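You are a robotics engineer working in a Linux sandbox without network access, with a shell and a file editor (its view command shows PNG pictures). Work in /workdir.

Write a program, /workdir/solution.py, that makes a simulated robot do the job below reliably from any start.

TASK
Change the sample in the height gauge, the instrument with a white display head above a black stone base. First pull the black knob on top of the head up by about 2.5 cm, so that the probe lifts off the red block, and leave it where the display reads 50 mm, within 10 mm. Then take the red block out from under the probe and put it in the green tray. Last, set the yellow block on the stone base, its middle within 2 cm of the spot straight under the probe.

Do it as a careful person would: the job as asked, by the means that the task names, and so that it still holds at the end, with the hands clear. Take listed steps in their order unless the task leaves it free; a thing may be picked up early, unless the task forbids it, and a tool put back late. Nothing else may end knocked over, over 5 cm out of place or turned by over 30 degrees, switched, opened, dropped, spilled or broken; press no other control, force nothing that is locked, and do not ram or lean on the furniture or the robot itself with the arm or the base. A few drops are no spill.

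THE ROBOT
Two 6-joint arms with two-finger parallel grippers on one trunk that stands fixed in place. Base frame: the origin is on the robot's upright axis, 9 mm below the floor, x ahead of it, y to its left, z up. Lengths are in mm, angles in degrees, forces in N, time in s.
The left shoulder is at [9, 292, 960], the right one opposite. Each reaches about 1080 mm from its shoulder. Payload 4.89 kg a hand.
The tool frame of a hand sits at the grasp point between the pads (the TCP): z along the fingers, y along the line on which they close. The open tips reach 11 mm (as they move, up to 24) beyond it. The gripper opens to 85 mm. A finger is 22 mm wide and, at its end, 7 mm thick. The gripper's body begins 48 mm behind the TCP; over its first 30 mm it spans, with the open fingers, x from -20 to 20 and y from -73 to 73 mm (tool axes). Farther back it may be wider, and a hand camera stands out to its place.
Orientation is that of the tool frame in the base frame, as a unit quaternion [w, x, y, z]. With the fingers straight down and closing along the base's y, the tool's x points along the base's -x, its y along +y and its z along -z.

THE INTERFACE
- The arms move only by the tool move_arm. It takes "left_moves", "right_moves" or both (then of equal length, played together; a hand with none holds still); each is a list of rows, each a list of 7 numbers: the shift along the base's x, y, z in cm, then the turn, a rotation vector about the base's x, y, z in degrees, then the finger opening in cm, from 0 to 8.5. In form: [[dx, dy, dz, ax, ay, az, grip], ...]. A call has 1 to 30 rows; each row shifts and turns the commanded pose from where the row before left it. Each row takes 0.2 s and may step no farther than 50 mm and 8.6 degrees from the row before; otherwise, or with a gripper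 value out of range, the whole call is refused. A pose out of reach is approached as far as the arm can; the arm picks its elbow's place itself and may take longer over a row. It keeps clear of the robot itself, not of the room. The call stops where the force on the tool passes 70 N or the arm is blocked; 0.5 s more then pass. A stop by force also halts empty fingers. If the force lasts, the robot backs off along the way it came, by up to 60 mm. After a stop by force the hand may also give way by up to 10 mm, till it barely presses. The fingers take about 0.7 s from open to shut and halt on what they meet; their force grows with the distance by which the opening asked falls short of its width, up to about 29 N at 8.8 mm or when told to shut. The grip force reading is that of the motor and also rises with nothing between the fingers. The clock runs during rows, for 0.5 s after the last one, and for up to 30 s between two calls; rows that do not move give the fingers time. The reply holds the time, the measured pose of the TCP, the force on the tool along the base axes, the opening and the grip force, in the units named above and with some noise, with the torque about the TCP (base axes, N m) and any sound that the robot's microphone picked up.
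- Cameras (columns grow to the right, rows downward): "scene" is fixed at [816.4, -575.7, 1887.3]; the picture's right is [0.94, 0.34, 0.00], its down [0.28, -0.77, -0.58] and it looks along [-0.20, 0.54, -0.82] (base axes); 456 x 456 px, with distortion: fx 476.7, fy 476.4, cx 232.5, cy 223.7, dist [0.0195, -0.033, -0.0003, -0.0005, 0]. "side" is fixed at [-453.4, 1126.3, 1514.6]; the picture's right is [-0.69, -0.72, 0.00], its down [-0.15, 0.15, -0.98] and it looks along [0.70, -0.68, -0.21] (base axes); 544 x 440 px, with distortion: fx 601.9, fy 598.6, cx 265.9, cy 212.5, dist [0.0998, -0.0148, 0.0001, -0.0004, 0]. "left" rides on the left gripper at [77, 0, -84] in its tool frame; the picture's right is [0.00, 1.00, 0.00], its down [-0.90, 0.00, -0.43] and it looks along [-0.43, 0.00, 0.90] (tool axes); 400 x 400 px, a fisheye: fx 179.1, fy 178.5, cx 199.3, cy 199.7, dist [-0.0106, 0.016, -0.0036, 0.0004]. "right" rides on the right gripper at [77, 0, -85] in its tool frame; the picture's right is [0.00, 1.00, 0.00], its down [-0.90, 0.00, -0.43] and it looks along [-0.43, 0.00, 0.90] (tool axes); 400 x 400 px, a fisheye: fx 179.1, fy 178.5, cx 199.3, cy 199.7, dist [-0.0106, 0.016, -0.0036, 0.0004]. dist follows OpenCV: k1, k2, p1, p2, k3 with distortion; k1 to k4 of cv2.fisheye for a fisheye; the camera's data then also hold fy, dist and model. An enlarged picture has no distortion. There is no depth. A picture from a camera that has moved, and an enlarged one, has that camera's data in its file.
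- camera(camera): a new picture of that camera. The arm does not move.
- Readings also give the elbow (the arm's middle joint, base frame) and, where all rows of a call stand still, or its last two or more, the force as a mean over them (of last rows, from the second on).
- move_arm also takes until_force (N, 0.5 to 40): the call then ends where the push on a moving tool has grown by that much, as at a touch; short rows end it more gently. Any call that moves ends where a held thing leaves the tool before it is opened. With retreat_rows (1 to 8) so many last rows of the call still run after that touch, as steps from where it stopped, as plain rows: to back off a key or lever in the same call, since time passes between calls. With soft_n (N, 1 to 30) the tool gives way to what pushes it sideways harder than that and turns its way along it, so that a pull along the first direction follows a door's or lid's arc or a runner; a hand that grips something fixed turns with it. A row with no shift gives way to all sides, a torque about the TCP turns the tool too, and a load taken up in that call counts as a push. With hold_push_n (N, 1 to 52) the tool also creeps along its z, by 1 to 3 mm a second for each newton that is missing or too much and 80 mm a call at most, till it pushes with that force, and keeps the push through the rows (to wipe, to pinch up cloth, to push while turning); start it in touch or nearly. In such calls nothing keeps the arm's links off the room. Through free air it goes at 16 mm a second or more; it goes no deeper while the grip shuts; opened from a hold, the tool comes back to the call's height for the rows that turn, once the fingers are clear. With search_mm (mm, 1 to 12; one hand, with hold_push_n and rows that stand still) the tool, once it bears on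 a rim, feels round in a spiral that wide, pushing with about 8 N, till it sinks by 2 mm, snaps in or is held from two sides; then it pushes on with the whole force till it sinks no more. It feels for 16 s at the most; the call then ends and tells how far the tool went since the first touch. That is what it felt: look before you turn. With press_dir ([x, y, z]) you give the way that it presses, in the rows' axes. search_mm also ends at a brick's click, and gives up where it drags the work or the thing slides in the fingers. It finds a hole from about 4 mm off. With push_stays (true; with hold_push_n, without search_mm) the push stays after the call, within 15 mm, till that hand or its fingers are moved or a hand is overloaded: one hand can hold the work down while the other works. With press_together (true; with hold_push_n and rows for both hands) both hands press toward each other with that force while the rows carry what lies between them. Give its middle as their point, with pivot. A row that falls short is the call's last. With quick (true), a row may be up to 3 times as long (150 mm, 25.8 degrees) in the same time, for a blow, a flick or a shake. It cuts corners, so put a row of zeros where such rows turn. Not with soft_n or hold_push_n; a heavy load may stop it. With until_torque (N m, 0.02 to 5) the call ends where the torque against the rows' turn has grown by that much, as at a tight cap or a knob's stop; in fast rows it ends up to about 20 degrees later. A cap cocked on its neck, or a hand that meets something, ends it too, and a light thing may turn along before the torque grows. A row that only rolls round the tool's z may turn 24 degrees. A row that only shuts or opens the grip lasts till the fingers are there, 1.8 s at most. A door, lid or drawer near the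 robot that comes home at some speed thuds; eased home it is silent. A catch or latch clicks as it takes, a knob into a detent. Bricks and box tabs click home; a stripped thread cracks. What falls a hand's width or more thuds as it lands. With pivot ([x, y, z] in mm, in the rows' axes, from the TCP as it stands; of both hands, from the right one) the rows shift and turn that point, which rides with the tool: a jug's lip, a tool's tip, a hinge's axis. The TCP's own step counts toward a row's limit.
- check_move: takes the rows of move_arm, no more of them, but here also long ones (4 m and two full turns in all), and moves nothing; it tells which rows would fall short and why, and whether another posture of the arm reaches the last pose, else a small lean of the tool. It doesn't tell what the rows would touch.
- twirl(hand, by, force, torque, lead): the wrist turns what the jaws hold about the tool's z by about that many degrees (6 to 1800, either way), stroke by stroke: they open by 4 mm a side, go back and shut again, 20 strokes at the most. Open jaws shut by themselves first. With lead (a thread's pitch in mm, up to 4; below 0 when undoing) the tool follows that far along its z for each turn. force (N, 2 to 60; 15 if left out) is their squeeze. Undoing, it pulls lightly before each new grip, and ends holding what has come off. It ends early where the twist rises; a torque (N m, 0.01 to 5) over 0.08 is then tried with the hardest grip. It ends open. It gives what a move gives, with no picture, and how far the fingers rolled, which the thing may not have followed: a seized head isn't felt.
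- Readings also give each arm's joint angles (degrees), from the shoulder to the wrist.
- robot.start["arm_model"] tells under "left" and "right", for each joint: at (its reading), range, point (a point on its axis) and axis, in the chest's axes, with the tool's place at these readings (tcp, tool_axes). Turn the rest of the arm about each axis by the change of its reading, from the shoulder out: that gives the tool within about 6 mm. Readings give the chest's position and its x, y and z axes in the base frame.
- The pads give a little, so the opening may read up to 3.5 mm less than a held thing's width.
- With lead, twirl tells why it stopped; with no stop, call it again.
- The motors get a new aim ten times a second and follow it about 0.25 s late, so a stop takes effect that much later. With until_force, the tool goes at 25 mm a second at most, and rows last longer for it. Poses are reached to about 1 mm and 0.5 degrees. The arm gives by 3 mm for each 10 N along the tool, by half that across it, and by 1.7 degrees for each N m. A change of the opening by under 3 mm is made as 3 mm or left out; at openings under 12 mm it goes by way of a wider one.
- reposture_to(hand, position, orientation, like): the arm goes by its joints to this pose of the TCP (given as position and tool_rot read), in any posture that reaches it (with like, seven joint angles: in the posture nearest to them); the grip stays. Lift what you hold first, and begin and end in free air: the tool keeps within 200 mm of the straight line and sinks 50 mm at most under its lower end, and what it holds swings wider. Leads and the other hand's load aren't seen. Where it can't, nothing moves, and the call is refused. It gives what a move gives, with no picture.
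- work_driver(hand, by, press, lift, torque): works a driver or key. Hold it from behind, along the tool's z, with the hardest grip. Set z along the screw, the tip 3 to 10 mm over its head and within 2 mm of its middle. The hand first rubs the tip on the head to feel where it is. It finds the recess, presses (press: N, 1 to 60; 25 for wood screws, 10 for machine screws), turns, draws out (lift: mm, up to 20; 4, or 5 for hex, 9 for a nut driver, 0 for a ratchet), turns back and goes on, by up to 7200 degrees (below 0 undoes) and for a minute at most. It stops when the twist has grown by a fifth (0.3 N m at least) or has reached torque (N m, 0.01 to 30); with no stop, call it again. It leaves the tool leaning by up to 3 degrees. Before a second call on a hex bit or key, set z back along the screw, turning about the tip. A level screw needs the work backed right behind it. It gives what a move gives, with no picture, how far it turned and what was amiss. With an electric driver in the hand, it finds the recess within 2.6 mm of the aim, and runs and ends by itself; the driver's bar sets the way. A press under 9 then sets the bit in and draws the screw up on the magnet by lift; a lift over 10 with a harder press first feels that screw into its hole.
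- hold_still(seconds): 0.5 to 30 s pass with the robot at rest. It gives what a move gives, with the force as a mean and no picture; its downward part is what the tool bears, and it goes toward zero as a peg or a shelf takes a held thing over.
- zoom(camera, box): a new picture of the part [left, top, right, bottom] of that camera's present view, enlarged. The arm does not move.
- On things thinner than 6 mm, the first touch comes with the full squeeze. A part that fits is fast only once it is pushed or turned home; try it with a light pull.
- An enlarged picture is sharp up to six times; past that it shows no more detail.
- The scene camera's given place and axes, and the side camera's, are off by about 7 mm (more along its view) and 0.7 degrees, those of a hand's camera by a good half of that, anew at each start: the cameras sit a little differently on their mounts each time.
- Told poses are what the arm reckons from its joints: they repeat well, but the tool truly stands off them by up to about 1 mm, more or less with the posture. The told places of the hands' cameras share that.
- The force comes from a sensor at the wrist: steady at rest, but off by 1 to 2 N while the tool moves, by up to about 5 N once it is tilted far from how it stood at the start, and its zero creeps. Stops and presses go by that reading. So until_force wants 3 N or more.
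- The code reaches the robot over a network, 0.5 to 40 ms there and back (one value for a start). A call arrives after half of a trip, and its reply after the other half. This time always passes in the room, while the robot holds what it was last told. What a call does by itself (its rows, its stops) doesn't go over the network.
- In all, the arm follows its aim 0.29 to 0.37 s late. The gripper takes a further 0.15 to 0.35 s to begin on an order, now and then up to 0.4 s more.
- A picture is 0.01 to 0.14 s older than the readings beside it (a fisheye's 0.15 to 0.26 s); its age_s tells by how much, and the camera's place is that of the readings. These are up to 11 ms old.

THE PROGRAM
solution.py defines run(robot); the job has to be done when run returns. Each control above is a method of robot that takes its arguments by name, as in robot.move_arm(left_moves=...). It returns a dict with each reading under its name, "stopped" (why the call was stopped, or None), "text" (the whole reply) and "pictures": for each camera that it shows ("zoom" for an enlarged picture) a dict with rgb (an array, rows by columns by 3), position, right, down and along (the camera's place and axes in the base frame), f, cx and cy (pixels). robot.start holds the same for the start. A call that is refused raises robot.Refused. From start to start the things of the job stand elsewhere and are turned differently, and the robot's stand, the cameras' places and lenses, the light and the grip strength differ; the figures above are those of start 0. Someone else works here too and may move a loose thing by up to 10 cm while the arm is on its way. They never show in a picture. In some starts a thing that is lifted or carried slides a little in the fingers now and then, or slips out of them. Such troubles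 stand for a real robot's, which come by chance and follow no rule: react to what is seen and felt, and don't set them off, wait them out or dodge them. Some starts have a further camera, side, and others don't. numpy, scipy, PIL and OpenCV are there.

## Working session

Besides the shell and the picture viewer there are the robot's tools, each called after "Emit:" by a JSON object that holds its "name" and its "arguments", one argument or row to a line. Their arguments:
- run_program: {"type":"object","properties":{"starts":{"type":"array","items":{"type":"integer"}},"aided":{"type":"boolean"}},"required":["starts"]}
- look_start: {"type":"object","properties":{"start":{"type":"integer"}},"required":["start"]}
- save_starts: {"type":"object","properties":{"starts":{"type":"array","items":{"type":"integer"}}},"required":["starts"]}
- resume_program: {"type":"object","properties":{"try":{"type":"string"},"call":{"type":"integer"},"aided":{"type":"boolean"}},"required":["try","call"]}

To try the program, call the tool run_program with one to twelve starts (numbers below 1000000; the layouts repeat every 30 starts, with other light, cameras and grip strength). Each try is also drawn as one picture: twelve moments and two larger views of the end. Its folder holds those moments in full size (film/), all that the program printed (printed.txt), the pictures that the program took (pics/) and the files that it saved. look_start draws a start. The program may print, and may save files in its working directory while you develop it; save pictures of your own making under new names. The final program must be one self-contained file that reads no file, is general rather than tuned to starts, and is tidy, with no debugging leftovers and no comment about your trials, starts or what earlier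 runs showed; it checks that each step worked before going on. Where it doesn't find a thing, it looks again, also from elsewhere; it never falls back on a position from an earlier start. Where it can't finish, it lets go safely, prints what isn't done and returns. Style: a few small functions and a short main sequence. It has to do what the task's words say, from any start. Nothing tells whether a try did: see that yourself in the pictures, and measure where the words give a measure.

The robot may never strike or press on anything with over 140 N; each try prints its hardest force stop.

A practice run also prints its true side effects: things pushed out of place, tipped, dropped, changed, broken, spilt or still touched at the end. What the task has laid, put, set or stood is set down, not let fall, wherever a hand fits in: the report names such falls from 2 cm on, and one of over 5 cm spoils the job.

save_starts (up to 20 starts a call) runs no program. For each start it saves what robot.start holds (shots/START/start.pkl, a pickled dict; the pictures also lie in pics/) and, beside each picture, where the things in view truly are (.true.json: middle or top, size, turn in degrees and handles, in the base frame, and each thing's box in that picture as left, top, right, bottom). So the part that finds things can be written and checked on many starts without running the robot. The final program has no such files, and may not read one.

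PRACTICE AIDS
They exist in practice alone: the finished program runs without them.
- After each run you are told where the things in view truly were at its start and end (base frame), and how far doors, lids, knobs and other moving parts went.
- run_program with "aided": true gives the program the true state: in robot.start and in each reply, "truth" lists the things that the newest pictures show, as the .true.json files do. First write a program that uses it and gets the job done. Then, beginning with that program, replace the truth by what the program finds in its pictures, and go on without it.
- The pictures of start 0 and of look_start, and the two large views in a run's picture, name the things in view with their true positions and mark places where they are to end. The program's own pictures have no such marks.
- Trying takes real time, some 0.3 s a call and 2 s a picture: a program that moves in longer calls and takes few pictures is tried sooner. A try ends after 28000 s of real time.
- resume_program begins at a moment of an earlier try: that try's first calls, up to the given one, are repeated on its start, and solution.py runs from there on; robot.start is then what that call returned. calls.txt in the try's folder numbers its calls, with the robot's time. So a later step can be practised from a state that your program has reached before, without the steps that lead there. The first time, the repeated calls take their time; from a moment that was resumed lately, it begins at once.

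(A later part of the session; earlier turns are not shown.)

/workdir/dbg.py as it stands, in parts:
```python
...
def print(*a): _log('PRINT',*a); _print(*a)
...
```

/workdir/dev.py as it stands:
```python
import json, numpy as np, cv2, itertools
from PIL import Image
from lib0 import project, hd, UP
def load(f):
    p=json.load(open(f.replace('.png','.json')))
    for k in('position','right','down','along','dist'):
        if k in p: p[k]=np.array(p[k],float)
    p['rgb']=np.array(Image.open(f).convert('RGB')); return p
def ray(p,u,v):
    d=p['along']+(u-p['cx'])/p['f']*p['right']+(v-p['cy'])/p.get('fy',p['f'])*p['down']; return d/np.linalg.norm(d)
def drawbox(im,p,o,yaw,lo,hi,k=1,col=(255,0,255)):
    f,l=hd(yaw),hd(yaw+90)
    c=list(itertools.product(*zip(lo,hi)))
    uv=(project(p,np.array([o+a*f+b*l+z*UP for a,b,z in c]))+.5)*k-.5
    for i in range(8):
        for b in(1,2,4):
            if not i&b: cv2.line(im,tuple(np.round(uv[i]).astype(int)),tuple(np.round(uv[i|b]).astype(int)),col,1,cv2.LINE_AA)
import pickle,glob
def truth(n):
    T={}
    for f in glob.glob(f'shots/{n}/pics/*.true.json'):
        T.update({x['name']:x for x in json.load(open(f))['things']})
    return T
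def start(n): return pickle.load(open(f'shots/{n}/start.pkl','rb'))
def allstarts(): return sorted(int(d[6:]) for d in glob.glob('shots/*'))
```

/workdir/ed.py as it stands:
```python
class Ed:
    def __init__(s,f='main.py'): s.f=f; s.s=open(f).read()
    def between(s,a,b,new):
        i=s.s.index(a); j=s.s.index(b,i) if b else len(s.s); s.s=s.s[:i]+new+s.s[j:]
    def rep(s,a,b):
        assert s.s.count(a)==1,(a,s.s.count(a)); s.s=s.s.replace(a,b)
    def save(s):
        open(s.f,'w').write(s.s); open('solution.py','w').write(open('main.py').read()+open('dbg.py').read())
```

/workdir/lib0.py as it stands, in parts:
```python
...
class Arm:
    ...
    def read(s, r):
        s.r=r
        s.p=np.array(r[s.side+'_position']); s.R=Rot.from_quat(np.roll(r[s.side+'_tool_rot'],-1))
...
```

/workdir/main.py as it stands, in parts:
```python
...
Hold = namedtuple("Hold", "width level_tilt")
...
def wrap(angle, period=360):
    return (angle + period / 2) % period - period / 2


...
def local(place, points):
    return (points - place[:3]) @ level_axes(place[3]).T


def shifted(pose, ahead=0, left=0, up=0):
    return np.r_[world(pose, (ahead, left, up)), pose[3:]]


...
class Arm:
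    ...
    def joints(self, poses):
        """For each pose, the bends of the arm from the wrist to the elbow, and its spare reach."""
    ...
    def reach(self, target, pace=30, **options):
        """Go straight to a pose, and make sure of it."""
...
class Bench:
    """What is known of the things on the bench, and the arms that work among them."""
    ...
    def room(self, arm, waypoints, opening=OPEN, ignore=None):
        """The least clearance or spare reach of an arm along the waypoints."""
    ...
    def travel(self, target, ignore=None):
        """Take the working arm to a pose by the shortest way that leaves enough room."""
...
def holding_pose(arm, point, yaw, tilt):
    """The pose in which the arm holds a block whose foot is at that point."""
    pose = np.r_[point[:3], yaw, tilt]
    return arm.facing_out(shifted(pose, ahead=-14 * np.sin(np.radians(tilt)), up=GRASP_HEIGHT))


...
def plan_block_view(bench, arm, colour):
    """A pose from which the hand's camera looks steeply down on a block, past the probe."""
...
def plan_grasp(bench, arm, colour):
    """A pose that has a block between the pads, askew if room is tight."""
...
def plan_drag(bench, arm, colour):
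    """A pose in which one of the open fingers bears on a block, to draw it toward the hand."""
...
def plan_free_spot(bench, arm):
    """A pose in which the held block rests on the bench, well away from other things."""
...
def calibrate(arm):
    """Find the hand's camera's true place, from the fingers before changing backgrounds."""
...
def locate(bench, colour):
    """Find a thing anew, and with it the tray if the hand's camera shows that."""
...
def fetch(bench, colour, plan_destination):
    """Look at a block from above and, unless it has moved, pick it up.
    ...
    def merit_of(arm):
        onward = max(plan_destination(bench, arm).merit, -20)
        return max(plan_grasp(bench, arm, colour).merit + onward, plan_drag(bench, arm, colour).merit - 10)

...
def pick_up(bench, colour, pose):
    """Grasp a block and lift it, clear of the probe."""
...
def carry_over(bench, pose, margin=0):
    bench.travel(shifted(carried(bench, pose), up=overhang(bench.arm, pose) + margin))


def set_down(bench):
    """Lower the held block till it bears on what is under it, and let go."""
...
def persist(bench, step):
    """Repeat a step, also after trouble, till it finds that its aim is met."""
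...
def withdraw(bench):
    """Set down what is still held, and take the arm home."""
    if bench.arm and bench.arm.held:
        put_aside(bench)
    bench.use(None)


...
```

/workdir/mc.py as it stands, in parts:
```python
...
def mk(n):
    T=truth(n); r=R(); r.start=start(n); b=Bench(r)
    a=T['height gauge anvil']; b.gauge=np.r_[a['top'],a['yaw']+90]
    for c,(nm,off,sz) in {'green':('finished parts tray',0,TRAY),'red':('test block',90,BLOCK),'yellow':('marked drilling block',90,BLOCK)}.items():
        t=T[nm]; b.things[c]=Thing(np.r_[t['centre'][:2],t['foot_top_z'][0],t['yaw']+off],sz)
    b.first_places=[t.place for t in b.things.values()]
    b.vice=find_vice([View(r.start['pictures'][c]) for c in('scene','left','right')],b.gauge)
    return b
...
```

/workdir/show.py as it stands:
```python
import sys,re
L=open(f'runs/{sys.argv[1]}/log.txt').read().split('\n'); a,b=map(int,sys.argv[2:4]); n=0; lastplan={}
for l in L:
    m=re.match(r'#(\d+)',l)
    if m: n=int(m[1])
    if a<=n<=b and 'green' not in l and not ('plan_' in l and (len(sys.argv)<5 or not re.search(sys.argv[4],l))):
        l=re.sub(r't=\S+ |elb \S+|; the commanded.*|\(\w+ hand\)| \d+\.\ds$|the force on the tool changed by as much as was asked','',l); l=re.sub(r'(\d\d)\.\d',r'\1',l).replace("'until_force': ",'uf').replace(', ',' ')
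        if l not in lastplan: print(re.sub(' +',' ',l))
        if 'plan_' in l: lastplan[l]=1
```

```bash
cd /workdir && python3 show.py 035_start4 60 115 "plan_" | grep -v "camera " | head -110
```

```text
 spot red True [731 290 895 1.8] (40 50 22) ERR [-1.5 0.4 0.3 -1.2]
 plan_grasp left -3.4 [721 290 922 1.8 46. ]
 plan_drag left -37 [713 244 931 -0.9 69. ]
#62 left 7r [651 284 1125] F [0.6 1.5 1.6] o 72 
#63 left 3r [608 288 1043] F [1.5 1.5 1.2] o 72 
#64 left 4r [678 288 964] F [0.9 1.8 1.8] o 72 
 seen_otherwise False
#67 left 3r {uf6} [721 290 921] F [1.0 1.4 1.8] o 72 
 seen_otherwise False
#70 left 7r [721 289 922] F [1.2 1.5 1.7] o 50 
#71 left 2r [711 290 932] F [1.4 1.7 0.7] o 50 
 ~ test [724 290 915] -87 [904 927]
#72 left 7r [660 287 941] F [1.2 2.0 1.1] o 50 
 ~ test [673 288 924] -87 [913 935]
 plan_free_spot left 3.5 [759 3.8 887 -30 46. ]
#73 left 8r [710 146 940] F [1.3 0.7 1.2] o 50 
 ~ test [722 143 924] -103 [913 935]
#74 left 8r [759 4.0 941] F [1.3 0.6 0.6] o 49 
 ~ test [769 -2.0 918] -121 [906 930]
#75 left 12r {uf6} [759 4.2 896] F [1.6 0.1 1.1] o 49 
 ~ test [770 -2.0 873] -121 [861 886]
#76 left 15r {uf4} [759 4.0 894] F [2.0 0.0 2.5] o 49 stopped in row 6 : 
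 ~ test [770 -2.0 872] -121 [860 884]
#77 left 7r [759 4.0 894] F [1.5 -0.2 1.5] o 71 
 ~ test [770 -3.0 871] -121 [860 882]
#78 left 3r {uf10} [716 29 942] F [1.6 0.0 0.9] o 71 
 spot red True [767 -1.3 860 -31] (40 50 22) ERR [-2.3 1.7 0.3 -0.1]
 plan_grasp left -1.8 [759 3.9 887 -31 46. ]
 plan_drag left -26 [787 40 897 -30 45. ]
 plan_block_view left 1.0 [784 -11 990 -31 44. ]
#81 left 3r [784 -11 991] F [1.2 0.1 1.0] o 71 
 spot red True [769 -1.8 860 -31] (40 50 22) ERR [-0.8 1.2 0.3 -0.3]
PRINT prep: no room
 spot red True [769 -1.7 860 -30] (40 50 22) ERR [-0.8 1.3 0.3 0.5]
 plan_tray left -1000 None
 plan_grasp left -1.8 [760 3.4 887 -30 46. ]
 plan_drag left -26 [789 39 897 -30 45. ]
 plan_tray right -18 [1002 -34 891 37 33. ]
 plan_grasp right -2.8 [760 3.4 887 -30 46. ]
 plan_drag right -27 [765 -47 897 0.5 45. ]
 plan_block_view left 1.0 [786 -11 990 -30 44. ]
#86 left 1r [786 -11 989] F [1.1 0.3 1.5] o 71 
 spot red True [769 -1.7 860 -31] (40 50 22) ERR [-0.9 1.3 0.3 -0.1]
 plan_grasp left -1.8 [760 3.5 887 -31 46. ]
#89 left 7r [786 -11 989] F [1.5 0.5 1.5] o 71 
#90 left 3r [722 25 929] F [1.6 -0.2 1.2] o 71 
 seen_otherwise False
#93 left 3r {uf6} [760 3.1 886] F [1.2 0.4 1.5] o 71 
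 seen_otherwise False
#96 left 7r [760 3.1 886] F [1.3 0.6 1.4] o 49 
#97 left 7r [760 4.3 940] F [1.7 -0.2 0.7] o 49 
 ~ test [770 -1.0 925] -121 [914 936]
#98 left 1r [760 3.9 941] F [0.9 0.0 1.2] o 49 
 ~ test [770 -2.0 926] -121 [915 937]
#99 left 12r {uf6} [760 3.9 895] F [1.2 0.1 1.7] o 49 
 ~ test [770 -2.0 880] -121 [868 891]
#100 left 14r {uf4} [760 3.5 886] F [1.7 0.0 2.1] o 49 stopped in row 14 : 
 ~ test [770 -2.0 871] -121 [860 882]
#101 left 7r [760 3.5 886] F [1.4 -0.1 1.7] o 71 
#102 left 3r {uf10} [717 29 935] F [1.5 -0.2 1.1] o 71 
 spot red True [767 -0.8 860 -31] (40 50 22) ERR [-2.8 1.2 0.3 -0.6]
 plan_grasp left -1.9 [758 4.5 887 -31 46. ]
 plan_tray right -17 [1001 -34 891 37 33. ]
 plan_grasp right -2.9 [758 4.5 887 -31 46. ]
 plan_drag right -27 [763 -46 897 0.7 45. ]
#105 left 3r [783 -11 990] F [1.3 0.3 1.5] o 71 
 spot red True [769 -1.8 860 -30] (40 50 22) ERR [-0.7 0.2 0.3 0.9]
 plan_grasp left -1.8 [760 3.2 887 -30 46. ]
#108 left 7r [783 -11 990] F [1.1 0.5 1.2] o 71 
#109 left 3r [723 25 929] F [1.5 -0.2 1.7] o 71 
 seen_otherwise False
#112 left 3r {uf6} [760 3.1 887] F [1.4 0.1 1.7] o 71 
 seen_otherwise False
#115 left 7r [760 3.2 887] F [1.1 0.1 1.3] o 49 
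```

```bash
cd /workdir && cat > /tmp/e.py <<'EOF'
from ed import Ed
e=Ed()
e.rep('''    def merit_of(arm):
        onward = max(plan_destination(bench, arm).merit, -20)
        return max(plan_grasp(bench, arm, colour).merit + onward, plan_drag(bench, arm, colour).merit - 10)

    expected, name = bench.things[colour], f"the {colour} block"
''','''    def merit_of(arm):
        drawback = min(max(onward.values()) - onward[arm], 20 + 15 * arm.times_put_aside)
        return max(plan_grasp(bench, arm, colour).merit - drawback,
                   plan_drag(bench, arm, colour).merit - 10)

    expected, name = bench.things[colour], f"the {colour} block"
    onward = {arm: plan_destination(bench, arm).merit for arm in bench.arms}
''')
e.rep('''        self.turn_under_load = 0
''','''        self.turn_under_load = self.times_put_aside = 0
''')
e.rep('''"a free spot on the bench"))
    set_down(bench)
''','''"a free spot on the bench"))
    set_down(bench)
    bench.arm.times_put_aside += 1
''')
e.save()
EOF
PYTHONPATH=. python3 /tmp/e.py && python3 - <<'EOF'
from mc import *
b=mk(22); arm=b.arms[0]; del b.things['red']; p=plan_free_spot(b,arm).pose; print(p)
for t in (58,46,20,0,-10,-18): print(t,b.room(arm,[np.r_[p[:4],t]],70), arm.joints(np.r_[p[:4],t][None])[1])
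EOF
```

```text
[703. 114. 873. -25.  46.]
58 -9.409404214982487 [120.]
46 16.33670462525606 [121.]
20 18.561649118901187 [123.]
0 15.03099209341103 [124.]
-10 -13.575428988275817 [125.]
-18 -32.76326248982594 [125.]
```

```bash
cd /workdir && cat > edge_h.py <<'EOF'

def _stand(bench, colour, forward):
    for _ in range(6):
        try:
            if not bench.arm.held: locate(bench,colour); fetch(bench,colour,plan_free_spot)
            if bench.arm.held: break
        except Trouble as t: print('prep',t)
    arm=bench.arm; p0=plan_free_spot(bench,arm).pose
    C=[np.r_[p0[0]+dx,p0[1]+dy,p0[2],p0[3]+dyaw,46] for dx in(-60,-30,0,30,60) for dy in(-90,-45,0,45,90) for dyaw in(-30,0,30,60)]
    C=[p for p in C if local(bench.gauge,p[:3])[0]>-110]
    p=max(C,key=lambda p:min(bench.room(arm,[np.r_[p[:4],t]],72) for t in(52,-18)))
    if bench.room(arm,[np.r_[p[:4],52],np.r_[p[:4],-18]],70)<1: print('prep: no room'); return
    carry_over(bench,p); set_down(bench); y0=arm.pose[3]
    locate(bench,colour); bench.travel(plan_block_view(bench,arm,colour).pose); place=locate(bench,colour).place
    t1,t2=(52,-18) if forward else (-18,52)
    pose=holding_pose(arm,place,y0+wrap(place[3]-y0,90),t1)
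    pick_up(bench,colour,pose)
    arm.reach(np.r_[arm.pose[:4],t2]); arm.held=Hold(50,t2+40); set_down(bench)
    bench.travel(shifted(arm.pose,0,0,60)); print('prep done',colour,forward)
def _run(robot):
    bench=Bench(robot)
    for a in bench.arms: calibrate(a)
    persist(bench,survey); persist(bench,raise_probe)
    f=int(abs(robot.start['pictures']['scene']['position'][0]))%2
    for c,step,fw in(('red',red_into_tray,f),('yellow',yellow_under_probe,1-f)):
        try: _stand(bench,c,fw)
        except Trouble as t: print('prep',t)
        bench.things.pop(c,None); persist(bench,step)
    withdraw(bench)
EOF
cat main.py dbg.py edge_h.py > solution.py && python3 -c "import solution"
```

```text
(no output)
```

Emit:
{"name": "run_program", "arguments": {
  "starts": [4,22,24,25],
  "aided": true
}}

```text
start 4: the program ran to its end; ended at 252 s after 154 calls; force stops 0; side effects: none; picture: runs/036_start4/film.png
truly, at the start (base frame, mm): height gauge probe middle [733.0, 290.0, 1073.0], slid to 46.4 (shut 0.0, open 70.0); test block middle [733.0, 290.0, 906.0], turned -87.0 degrees; finished parts tray middle [1020.0, -18.0, 880.0], turned 127.0 degrees; marked drilling block middle [644.0, 5.0, 871.0], turned 59.0 degrees; height gauge anvil top [733.0, 290.0, 895.0], turned -87.0 degrees; height gauge zero button middle [705.0, 289.0, 1056.0], slid to -0.0 (shut 0.0, open 3.0)
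truly, at the end (base frame, mm): height gauge probe middle [733.0, 290.0, 1099.0], slid to 20.9 (shut 0.0, open 70.0); test block middle [1013.0, -25.0, 875.0], turned -143.0 degrees; finished parts tray middle [1020.0, -18.0, 880.0], turned 127.0 degrees; marked drilling block middle [734.0, 290.0, 906.0], turned 94.0 degrees; height gauge anvil top [733.0, 290.0, 895.0], turned -87.0 degrees; height gauge zero button middle [705.0, 289.0, 1056.0], slid to -0.0 (shut 0.0, open 3.0)
truly, parts that move: height gauge probe slides from 0 (shut) to 70 (open) mm: 46.4 at the start, 20.9 to 46.4 on the way, 20.9 at the end; height gauge zero button slides from 0 (shut) to 3 (open) mm: -0 at the start, -0 to -0 on the way, -0 at the end; bend tester lever turns from 0 (shut) to 70 (open) degrees: -0 at the start, -0 to -0 on the way, -0 at the end; test bars drawer slides from 0 (shut) to 340 (open) mm: 0 at the start, 0 to 0 on the way, 0 at the end; bend tester zero button slides from 0 (shut) to 3 (open) mm: -0 at the start, -0 to -0 on the way, -0 at the end; bend tester ram slides from 0 (shut) to 50 (open) mm: -0 at the start, -0 to -0 on the way, -0 at the end; bench vice jaw slides from 0 (shut) to 45 (open) mm: 0 at the start, 0 to 0 on the way, 0 at the end; bench vice handle turns from 0 (shut) to 360 (open) degrees: 0 at the start, 0 to 0 on the way, 0 at the end
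prep the left hand didn't get there: None
prep the block slipped out of the fingers

start 22: the program ran to its end; ended at 378 s after 233 calls; force stops 0; side effects: none; picture: runs/036_start22/film.png
truly, at the start (base frame, mm): height gauge probe middle [735.0, 289.0, 1060.0], slid to 46.4 (shut 0.0, open 70.0); test block middle [735.0, 289.0, 892.0], turned -88.0 degrees; finished parts tray middle [742.0, -132.0, 866.0], turned -72.0 degrees; marked drilling block middle [586.0, 53.0, 857.0], turned 167.0 degrees; height gauge anvil top [735.0, 289.0, 881.0], turned -88.0 degrees
truly, at the end (base frame, mm): height gauge probe middle [735.0, 289.0, 1085.0], slid to 20.7 (shut 0.0, open 70.0); test block middle [747.0, -130.0, 861.0], turned -66.0 degrees; finished parts tray middle [742.0, -132.0, 866.0], turned -72.0 degrees; marked drilling block middle [734.0, 289.0, 892.0], turned -179.0 degrees; height gauge anvil top [735.0, 289.0, 881.0], turned -88.0 degrees
truly, parts that move: height gauge probe slides from 0 (shut) to 70 (open) mm: 46.4 at the start, 20.6 to 46.6 on the way, 20.7 at the end; bend tester lever turns from 0 (shut) to 70 (open) degrees: -0 at the start, -0 to -0 on the way, -0 at the end; bend tester zero button slides from 0 (shut) to 3 (open) mm: -0 at the start, -0 to -0 on the way, -0 at the end; height gauge zero button slides from 0 (shut) to 3 (open) mm: -0 at the start, -0 to -0 on the way, -0 at the end; bend tester ram slides from 0 (shut) to 50 (open) mm: -0 at the start, -0 to -0 on the way, -0 at the end; test bars drawer slides from 0 (shut) to 340 (open) mm: 0 at the start, 0 to 0 on the way, 0 at the end; bench vice jaw slides from 0 (shut) to 45 (open) mm: 0 at the start, 0 to 0 on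 the way, 0 at the end; bench vice handle turns from 0 (shut) to 360 (open) degrees: 0 at the start, 0 to 0 on the way, 0 at the end
prep the block slipped out of the fingers
prep done yellow 1

start 24: the program ran to its end; ended at 437 s after 279 calls; force stops 0; side effects: none; picture: runs/036_start24/film.png
truly, at the start (base frame, mm): height gauge probe middle [763.0, 155.0, 1073.0], slid to 46.4 (shut 0.0, open 70.0); test block middle [763.0, 155.0, 906.0], turned -86.0 degrees; finished parts tray middle [945.0, -37.0, 880.0], turned 63.0 degrees; marked drilling block middle [657.0, -98.0, 871.0], turned -14.0 degrees; height gauge anvil top [763.0, 155.0, 895.0], turned -86.0 degrees
truly, at the end (base frame, mm): height gauge probe middle [763.0, 155.0, 1099.0], slid to 20.2 (shut 0.0, open 70.0); test block middle [962.0, -45.0, 875.0], turned -22.0 degrees; finished parts tray middle [945.0, -37.0, 880.0], turned 63.0 degrees; marked drilling block middle [762.0, 155.0, 906.0], turned 5.0 degrees; height gauge anvil top [763.0, 155.0, 895.0], turned -86.0 degrees
truly, parts that move: height gauge probe slides from 0 (shut) to 70 (open) mm: 46.4 at the start, 20.1 to 46.5 on the way, 20.2 at the end; height gauge zero button slides from 0 (shut) to 3 (open) mm: -0 at the start, -0 to -0 on the way, -0 at the end; test bars drawer slides from 0 (shut) to 340 (open) mm: 0 at the start, 0 to 0 on the way, 0 at the end; bench vice jaw slides from 0 (shut) to 45 (open) mm: 0 at the start, 0 to 0 on the way, 0 at the end; bench vice handle turns from 0 (shut) to 360 (open) degrees: 0 at the start, 0 to 0 on the way, 0 at the end; nozzles drawer slides from 0 (shut) to 340 (open) mm: 0 at the start, 0 to 0 on the way, 0 at the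 end
prep done red 0
Trying again: the red block doesn't lie as it seemed to
Trying again: the red block wasn't between the fingers
prep done yellow 1

start 25: the program ran to its end; ended at 305 s after 184 calls; force stops 0; side effects: none; picture: runs/036_start25/film.png
truly, at the start (base frame, mm): height gauge probe middle [806.0, 194.0, 1054.0], slid to 46.4 (shut 0.0, open 70.0); test block middle [806.0, 194.0, 886.0], turned -86.0 degrees; finished parts tray middle [1034.0, -184.0, 860.0], turned 32.0 degrees; marked drilling block middle [723.0, -63.0, 851.0], turned -54.0 degrees; height gauge anvil top [806.0, 194.0, 875.0], turned -86.0 degrees
truly, at the end (base frame, mm): height gauge probe middle [806.0, 194.0, 1079.0], slid to 21.6 (shut 0.0, open 70.0); test block middle [1044.0, -201.0, 855.0], turned -122.0 degrees; finished parts tray middle [1034.0, -184.0, 860.0], turned 32.0 degrees; marked drilling block middle [805.0, 192.0, 886.0], turned -86.0 degrees; height gauge anvil top [806.0, 194.0, 875.0], turned -86.0 degrees
truly, parts that move: height gauge probe slides from 0 (shut) to 70 (open) mm: 46.4 at the start, 21.5 to 46.4 on the way, 21.6 at the end; bend tester lever turns from 0 (shut) to 70 (open) degrees: -0 at the start, -0 to -0 on the way, -0 at the end; test bars drawer slides from 0 (shut) to 340 (open) mm: 0 at the start, 0 to 0 on the way, 0 at the end; bend tester ram slides from 0 (shut) to 50 (open) mm: -0 at the start, -0 to -0 on the way, -0 at the end; height gauge zero button slides from 0 (shut) to 3 (open) mm: -0 at the start, -0 to -0 on the way, -0 at the end; bend tester zero button slides from 0 (shut) to 3 (open) mm: -0 at the start, -0 to -0 on the way, -0 at the end; bench vice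 jaw slides from 0 (shut) to 45 (open) mm: 0 at the start, 0 to 0 on the way, 0 at the end; bench vice handle turns from 0 (shut) to 360 (open) degrees: 0 at the start, 0 to 0 on the way, 0 at the end
prep done red 1
prep the block slipped out of the fingers
```

```bash
cd /workdir && for s in 22 24 25; do echo == $s; python3 show.py 036_start$s 0 400 "plan_free" | awk '/prep done/{n=62} n>0{print; n--}' | grep -E "~|spot (red|yel)|heading|PRINT|plan|otherwise|stopped" | cut -c1-110; done | head -130
```

```text
== 22
PRINT prep done yellow 1
 spot yellow True [635 15 846 9.2] (22 40 50) ERR [ -0.6 -1.1 0.5 -89]
 spot yellow True [634 16 846 8.9] (22 40 50) ERR [-1.6 -0.9 0.5 89]
 heading_to_foot Thing(place=array([634 16 846 188]) size=(22 40 50))
 seen_otherwise False
 seen_otherwise False
 ~ mark [636 17 871] 174 [846 896]
 ~ mark [636 17 925] -136 [900 950]
 plan_free_spot right -7.2 [583 49 873 41 58. ]
 ~ mark [586 52 943] -138 [921 966]
 ~ mark [586 52 898] -138 [875 920]
 ~ mark [586 52 869] -138 [846 891]
 ~ mark [589 54 857] -138 [846 868]
 spot yellow False
 spot yellow True [578 60 846 131] (40 50 22) ERR [-10 6.9 0.5 -0.5]
 spot yellow True [589 53 846 132] (40 50 22) ERR [ 0.1 -0.9 0.5 0.6]
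 seen_otherwise False
 seen_otherwise False
 ~ mark [590 54 857] -138 [846 868]
 ~ mark [589 54 911] -138 [900 923]
 ~ mark [674 288 915] -179 [902 929]
 ~ mark [734 289 903] -179 [890 917]
 ~ mark [734 288 905] -179 [892 919]
#227 right 17r {uf4} [722 287 909] F [-0.6 0.6 -0.4] o 40 stopped in row 16 : 
 ~ mark [734 289 894] -179 [881 908]
 ~ mark [734 289 892] -179 [881 903]
== 24
PRINT prep done red 0
 spot red True [698 -8. 860 3.7] (40 50 22) ERR [14 2. 0.8 1.7]
 spot red True [692. -7.4 860 2.3] (40 50 22) ERR [8. 2.6 0.8 0.3]
 seen_otherwise True
PRINT Trying again: the red block doesn't lie as it seemed to
 spot red True [681 -8.3 860 0.4] (22 50 40) ERR [-2.9 1.7 0.8 -1.6]
 spot red True [681 -7.7 860 1.1] (22 50 40) ERR [-2.1 2.3 0.8 -0.9]
 heading_to_foot Thing(place=array([681 -7.7 860 1.1]) size=(22 50 40))
 seen_otherwise False
 seen_otherwise True
PRINT Trying again: the red block wasn't between the fingers
 spot red False
 spot red True [676 -27 860 -2.4] (22 50 40) ERR [ -7.9 -17 0.8 -4.4]
 spot red True [682 -7.9 860 1.6] (22 50 40) ERR [-1.8 2.1 0.8 -0.4]
 spot red True [682 -7.9 860 1.7] (22 50 40) ERR [-1.9 2.1 0.8 -0.3]
 spot red True [681 -7.9 860 1.3] (22 50 40) ERR [-2.2 2.1 0.8 -0.7]
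 heading_to_foot Thing(place=array([681 -7.9 860 1.3]) size=(22 50 40))
 seen_otherwise False
 seen_otherwise False
 ~ test [684 -8.0 880] -89 [860 900]
 ~ test [684 -9.0 934] -89 [914 954]
 plan_free_spot right -15 [735 -11 887 31 0. ]
 ~ test [737 -11 945] -59 [924 966]
 ~ test [737 -10 899] -59 [877 920]
#150 right 30r {uf4} [735 -10 896] F [0.1 0.2 1.1] o 49 stopped in row 22 : 
PRINT prep done yellow 1
 spot yellow True [ 673 -118 860 1. ] (22 40 50) ERR [-1.2 0.6 0.8 88. ]
 spot yellow True [ 673. -117 860 1.9] (22 40 50) ERR [-2. 1.6 0.8 88]
 heading_to_foot Thing(place=array([ 673. -117 860 181]) size=(22 40 50))
 seen_otherwise False
 seen_otherwise False
 ~ mark [676 -118 885] -82 [860 910]
 ~ mark [675 -117 939] -60 [914 964]
 plan_free_spot right -11 [656 -69 887 -0.1 58. ]
 ~ mark [660 -71 958] 0.0 [935 981]
 ~ mark [660 -71 911] 0.0 [889 934]
 ~ mark [660 -71 882] 0.0 [860 905]
 ~ mark [664 -71 871] 0.0 [860 882]
 spot yellow False
 spot yellow True [656 -88 860 -89] (40 50 22) ERR [ -7.8 -17 0.8 0.1]
 spot yellow True [663 -69 860 88] (40 50 22) ERR [-0.7 1.9 0.8 -1.6]
 spot yellow True [663 -69 860 88] (40 50 22) ERR [-0.6 1.8 0.8 -1.5]
 spot yellow True [663 -69 860 89] (40 50 22) ERR [-0.6 1.8 0.8 -0.1]
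 seen_otherwise False
 seen_otherwise False
 ~ mark [664 -70 871] 0.0 [860 882]
 ~ mark [664 -70 925] 0.0 [913 936]
 ~ mark [702 150 928] 5.0 [914 941]
 ~ mark [762 155 916] 5.0 [903 930]
 ~ mark [762 155 918] 5.0 [904 932]
#273 right 17r {uf4} [749 154 924] F [1.6 0.8 -1.9] o 40 stopped in row 14 : 
 ~ mark [762 155 908] 5.0 [895 922]
== 25
PRINT prep done red 1
 spot red True [ 781 -119 841 26] (22 50 40) ERR [-0.8 -1.3 1.1 0.6]
 spot red True [ 780 -118 841 26] (22 50 40) ERR [-1.8 -0.6 1.1 0.1]
 heading_to_foot Thing(place=array([ 780 -118 841 206]) size=(22 50 40))
 seen_otherwise False
 seen_otherwise False
 ~ test [783 -118 913] -64 [892 933]
 plan_free_spot right -23 [845 -27 868 56 46. ]
 ~ test [849 -23 938] -26 [913 963]
 ~ test [849 -23 891] -26 [866 916]
#114 right 30r {uf4} [846 -27 870] F [0.2 2.0 0.6] o 52 stopped in row 30 : 
 ~ test [849 -23 865] -26 [840 889]
 ~ test [839 -38 851] -30 [840 862]
 spot red True [839. -40. 841 59] (40 50 22) ERR [ 0. -2. 1.1 -0.9]
 spot red True [839 -39 841 60] (40 50 22) ERR [ 0.3 -1.4 1.1 0.1]
 seen_otherwise False
 seen_otherwise False
 ~ test [840 -38 851] -30 [840 862]
 ~ test [840 -38 904] -30 [893 916]
 ~ test [1043 -201 918] -122 [905 931]
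 ~ test [1043 -201 917] -122 [904 931]
 ~ test [1045 -201 905] -122 [894 916]
 ~ test [1044 -200 859] -122 [847 871]
#136 right 13r {uf4} [1034 -193 876] F [1.2 -0.4 1.3] o 49 stopped in row 9 : 
 ~ test [1044 -201 856] -122 [844 867]
 ~ test [1044 -201 855] -122 [844 866]
 spot red True [1043 -200 845 -32] (40 50 22) ERR [-0.4 0.1 1.1 -0.8]
```

```bash
cd /workdir && cat slips.py | head -30; python3 slips.py | head -50
```

```text
import glob,re,sys,numpy as np
for f in sorted(sum([glob.glob(f'runs/{a}*/log.txt') for a in sys.argv[1:]],[])):
    L=open(f).read().split('\n'); P=None; last={}
    for i,l in enumerate(L):
        m=re.match(r'#(\d+) t=\S+ (\w+) (\d+)r .*?\[([-\d.]+), ([-\d.]+), ([-\d.]+)\] F .* o ([\d.]+)',l); n=re.match(r'   ~ (\w+) \[(.*?)\] (\S+) \[(.*?)\]',l)
        if m:
            p=np.array([float(m[k]) for k in(4,5,6)])
            if 'left the tool' in l:
                n2=re.match(r'   ~ (\w+) \[(.*?)\] (\S+) \[(.*?)\]',L[i+1]); c0,y0,h0=last[n2[1]]; c=np.array(eval(n2[2])); off=(c0-P)[:2]; u=off/np.linalg.norm(off)
                print(f[5:-8],'#'+m[1],m[2],n2[1],'open',O,f'ahead {np.linalg.norm(off):.0f} down {P[2]-c0[2]:.0f} h0 {h0:.0f} moved {np.linalg.norm(p-P):.0f} -> h {np.ptp(eval(n2[4])):.0f} fwd {(c-p)[:2]@u-np.linalg.norm(off):.0f} side {(c-p)[:2]@[-u[1],u[0]]:.0f} dyaw {float(n2[3])-y0:.0f}')
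            P=p; O=m[7]
        if n: last[n[1]]=(np.array(eval(n[2])),float(n[3]),np.ptp(eval(n[4])))
```

```bash
cd /workdir && python3 - <<'EOF'
import glob,re,numpy as np
from dev import truth
for f in sorted(glob.glob('runs/0[123]*/log.txt')):
    L=open(f).read().split('\n'); n=int(f.split('start')[1].split('/')[0])%30; T=truth(n); b=T['height gauge anvil']['top'][2]-35
    for i,l in enumerate(L):
        if 'left the tool' in l:
            m=re.match(r'   ~ (\w+) \[(.*?)\] (\S+) \[(.*?)\]',L[i+1])
            if m: z=np.array(eval(m[4]))-b; print(f[5:-8],m[1],z,end=' | ')
EOF
```

```text
011_start10 mark [ 0. 22.] | 011_start7 test [ 0. 22.] | 011_start7 mark [ 0. 22.] | 015_start4 test [ 0. 22.] | 022_start37 mark [ 7. 29.] | 022_start37 mark [ 7. 29.] | 022_start37 mark [ 7. 29.] | 022_start48 mark [ 6. 28.] | 024_start38 test [ 8. 48.] | 024_start41 test [ 4. 44.] | 024_start41 test [ 4. 26.] | 024_start45 test [14. 36.] | 028_start38 test [ 8. 48.] | 031_start38 test [ 8. 30.] | 033_start38 test [ 8. 30.] | 035_start4 test [ 0. 22.] | 036_start22 test [ 0. 40.] | 036_start25 mark [ 0. 22.] | 036_start4 mark [ 0. 22.] | 
```

```bash
cd /workdir && cp main.py main_v5.bak && cat main.py dbg.py > solution.py && python3 -c "import solution" && cat summ.py
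```

```text
import sys,glob,re
for d in sorted(sum([glob.glob('runs/'+a+'*/log.txt') for a in sys.argv[1:]],[])):
    L=open(d).read().split('\n'); o=[]
    for l in L:
        m=re.search(r'ERR \[(.*?)\]',l)
        if m:
            e=[float(x) for x in m[1].split()]
            if max(map(abs,e[:3]))>(6 if 'gauge' in l else 12): o.append(l.split()[0 if 'gauge' in l else 1]+str([round(x) for x in e]))
        if 'False' in l and 'spot' in l: o.append('no'+l.split()[1])
        if ' None' in l and ('find_' in l or 'read_' in l): o.append(l.split()[0]+'=None')
        if 'stopped' in l and "'until_force': 4" not in l: o.append(l.split()[0]+':'+l.split('hand): ')[-1][:22])
        if 'short' in l: o.append(l.split()[0]+':short')
        if "'until_force': 4" in l and 'stopped' not in l: o.append(l.split()[0]+':notouch')
        if 'seen_otherwise True' in l: o.append('ELSE')
    print(d[5:-8],*o)
    F=[(max(abs(float(x)) for x in m[2].split(',')),m[1]) for m in (re.match(r'(#\d+) .* F \[(.*?)\]',l) for l in L) if m]
    if max(F)[0]>7: print('    FORCE',[f for f in F if f[0]>7])
```

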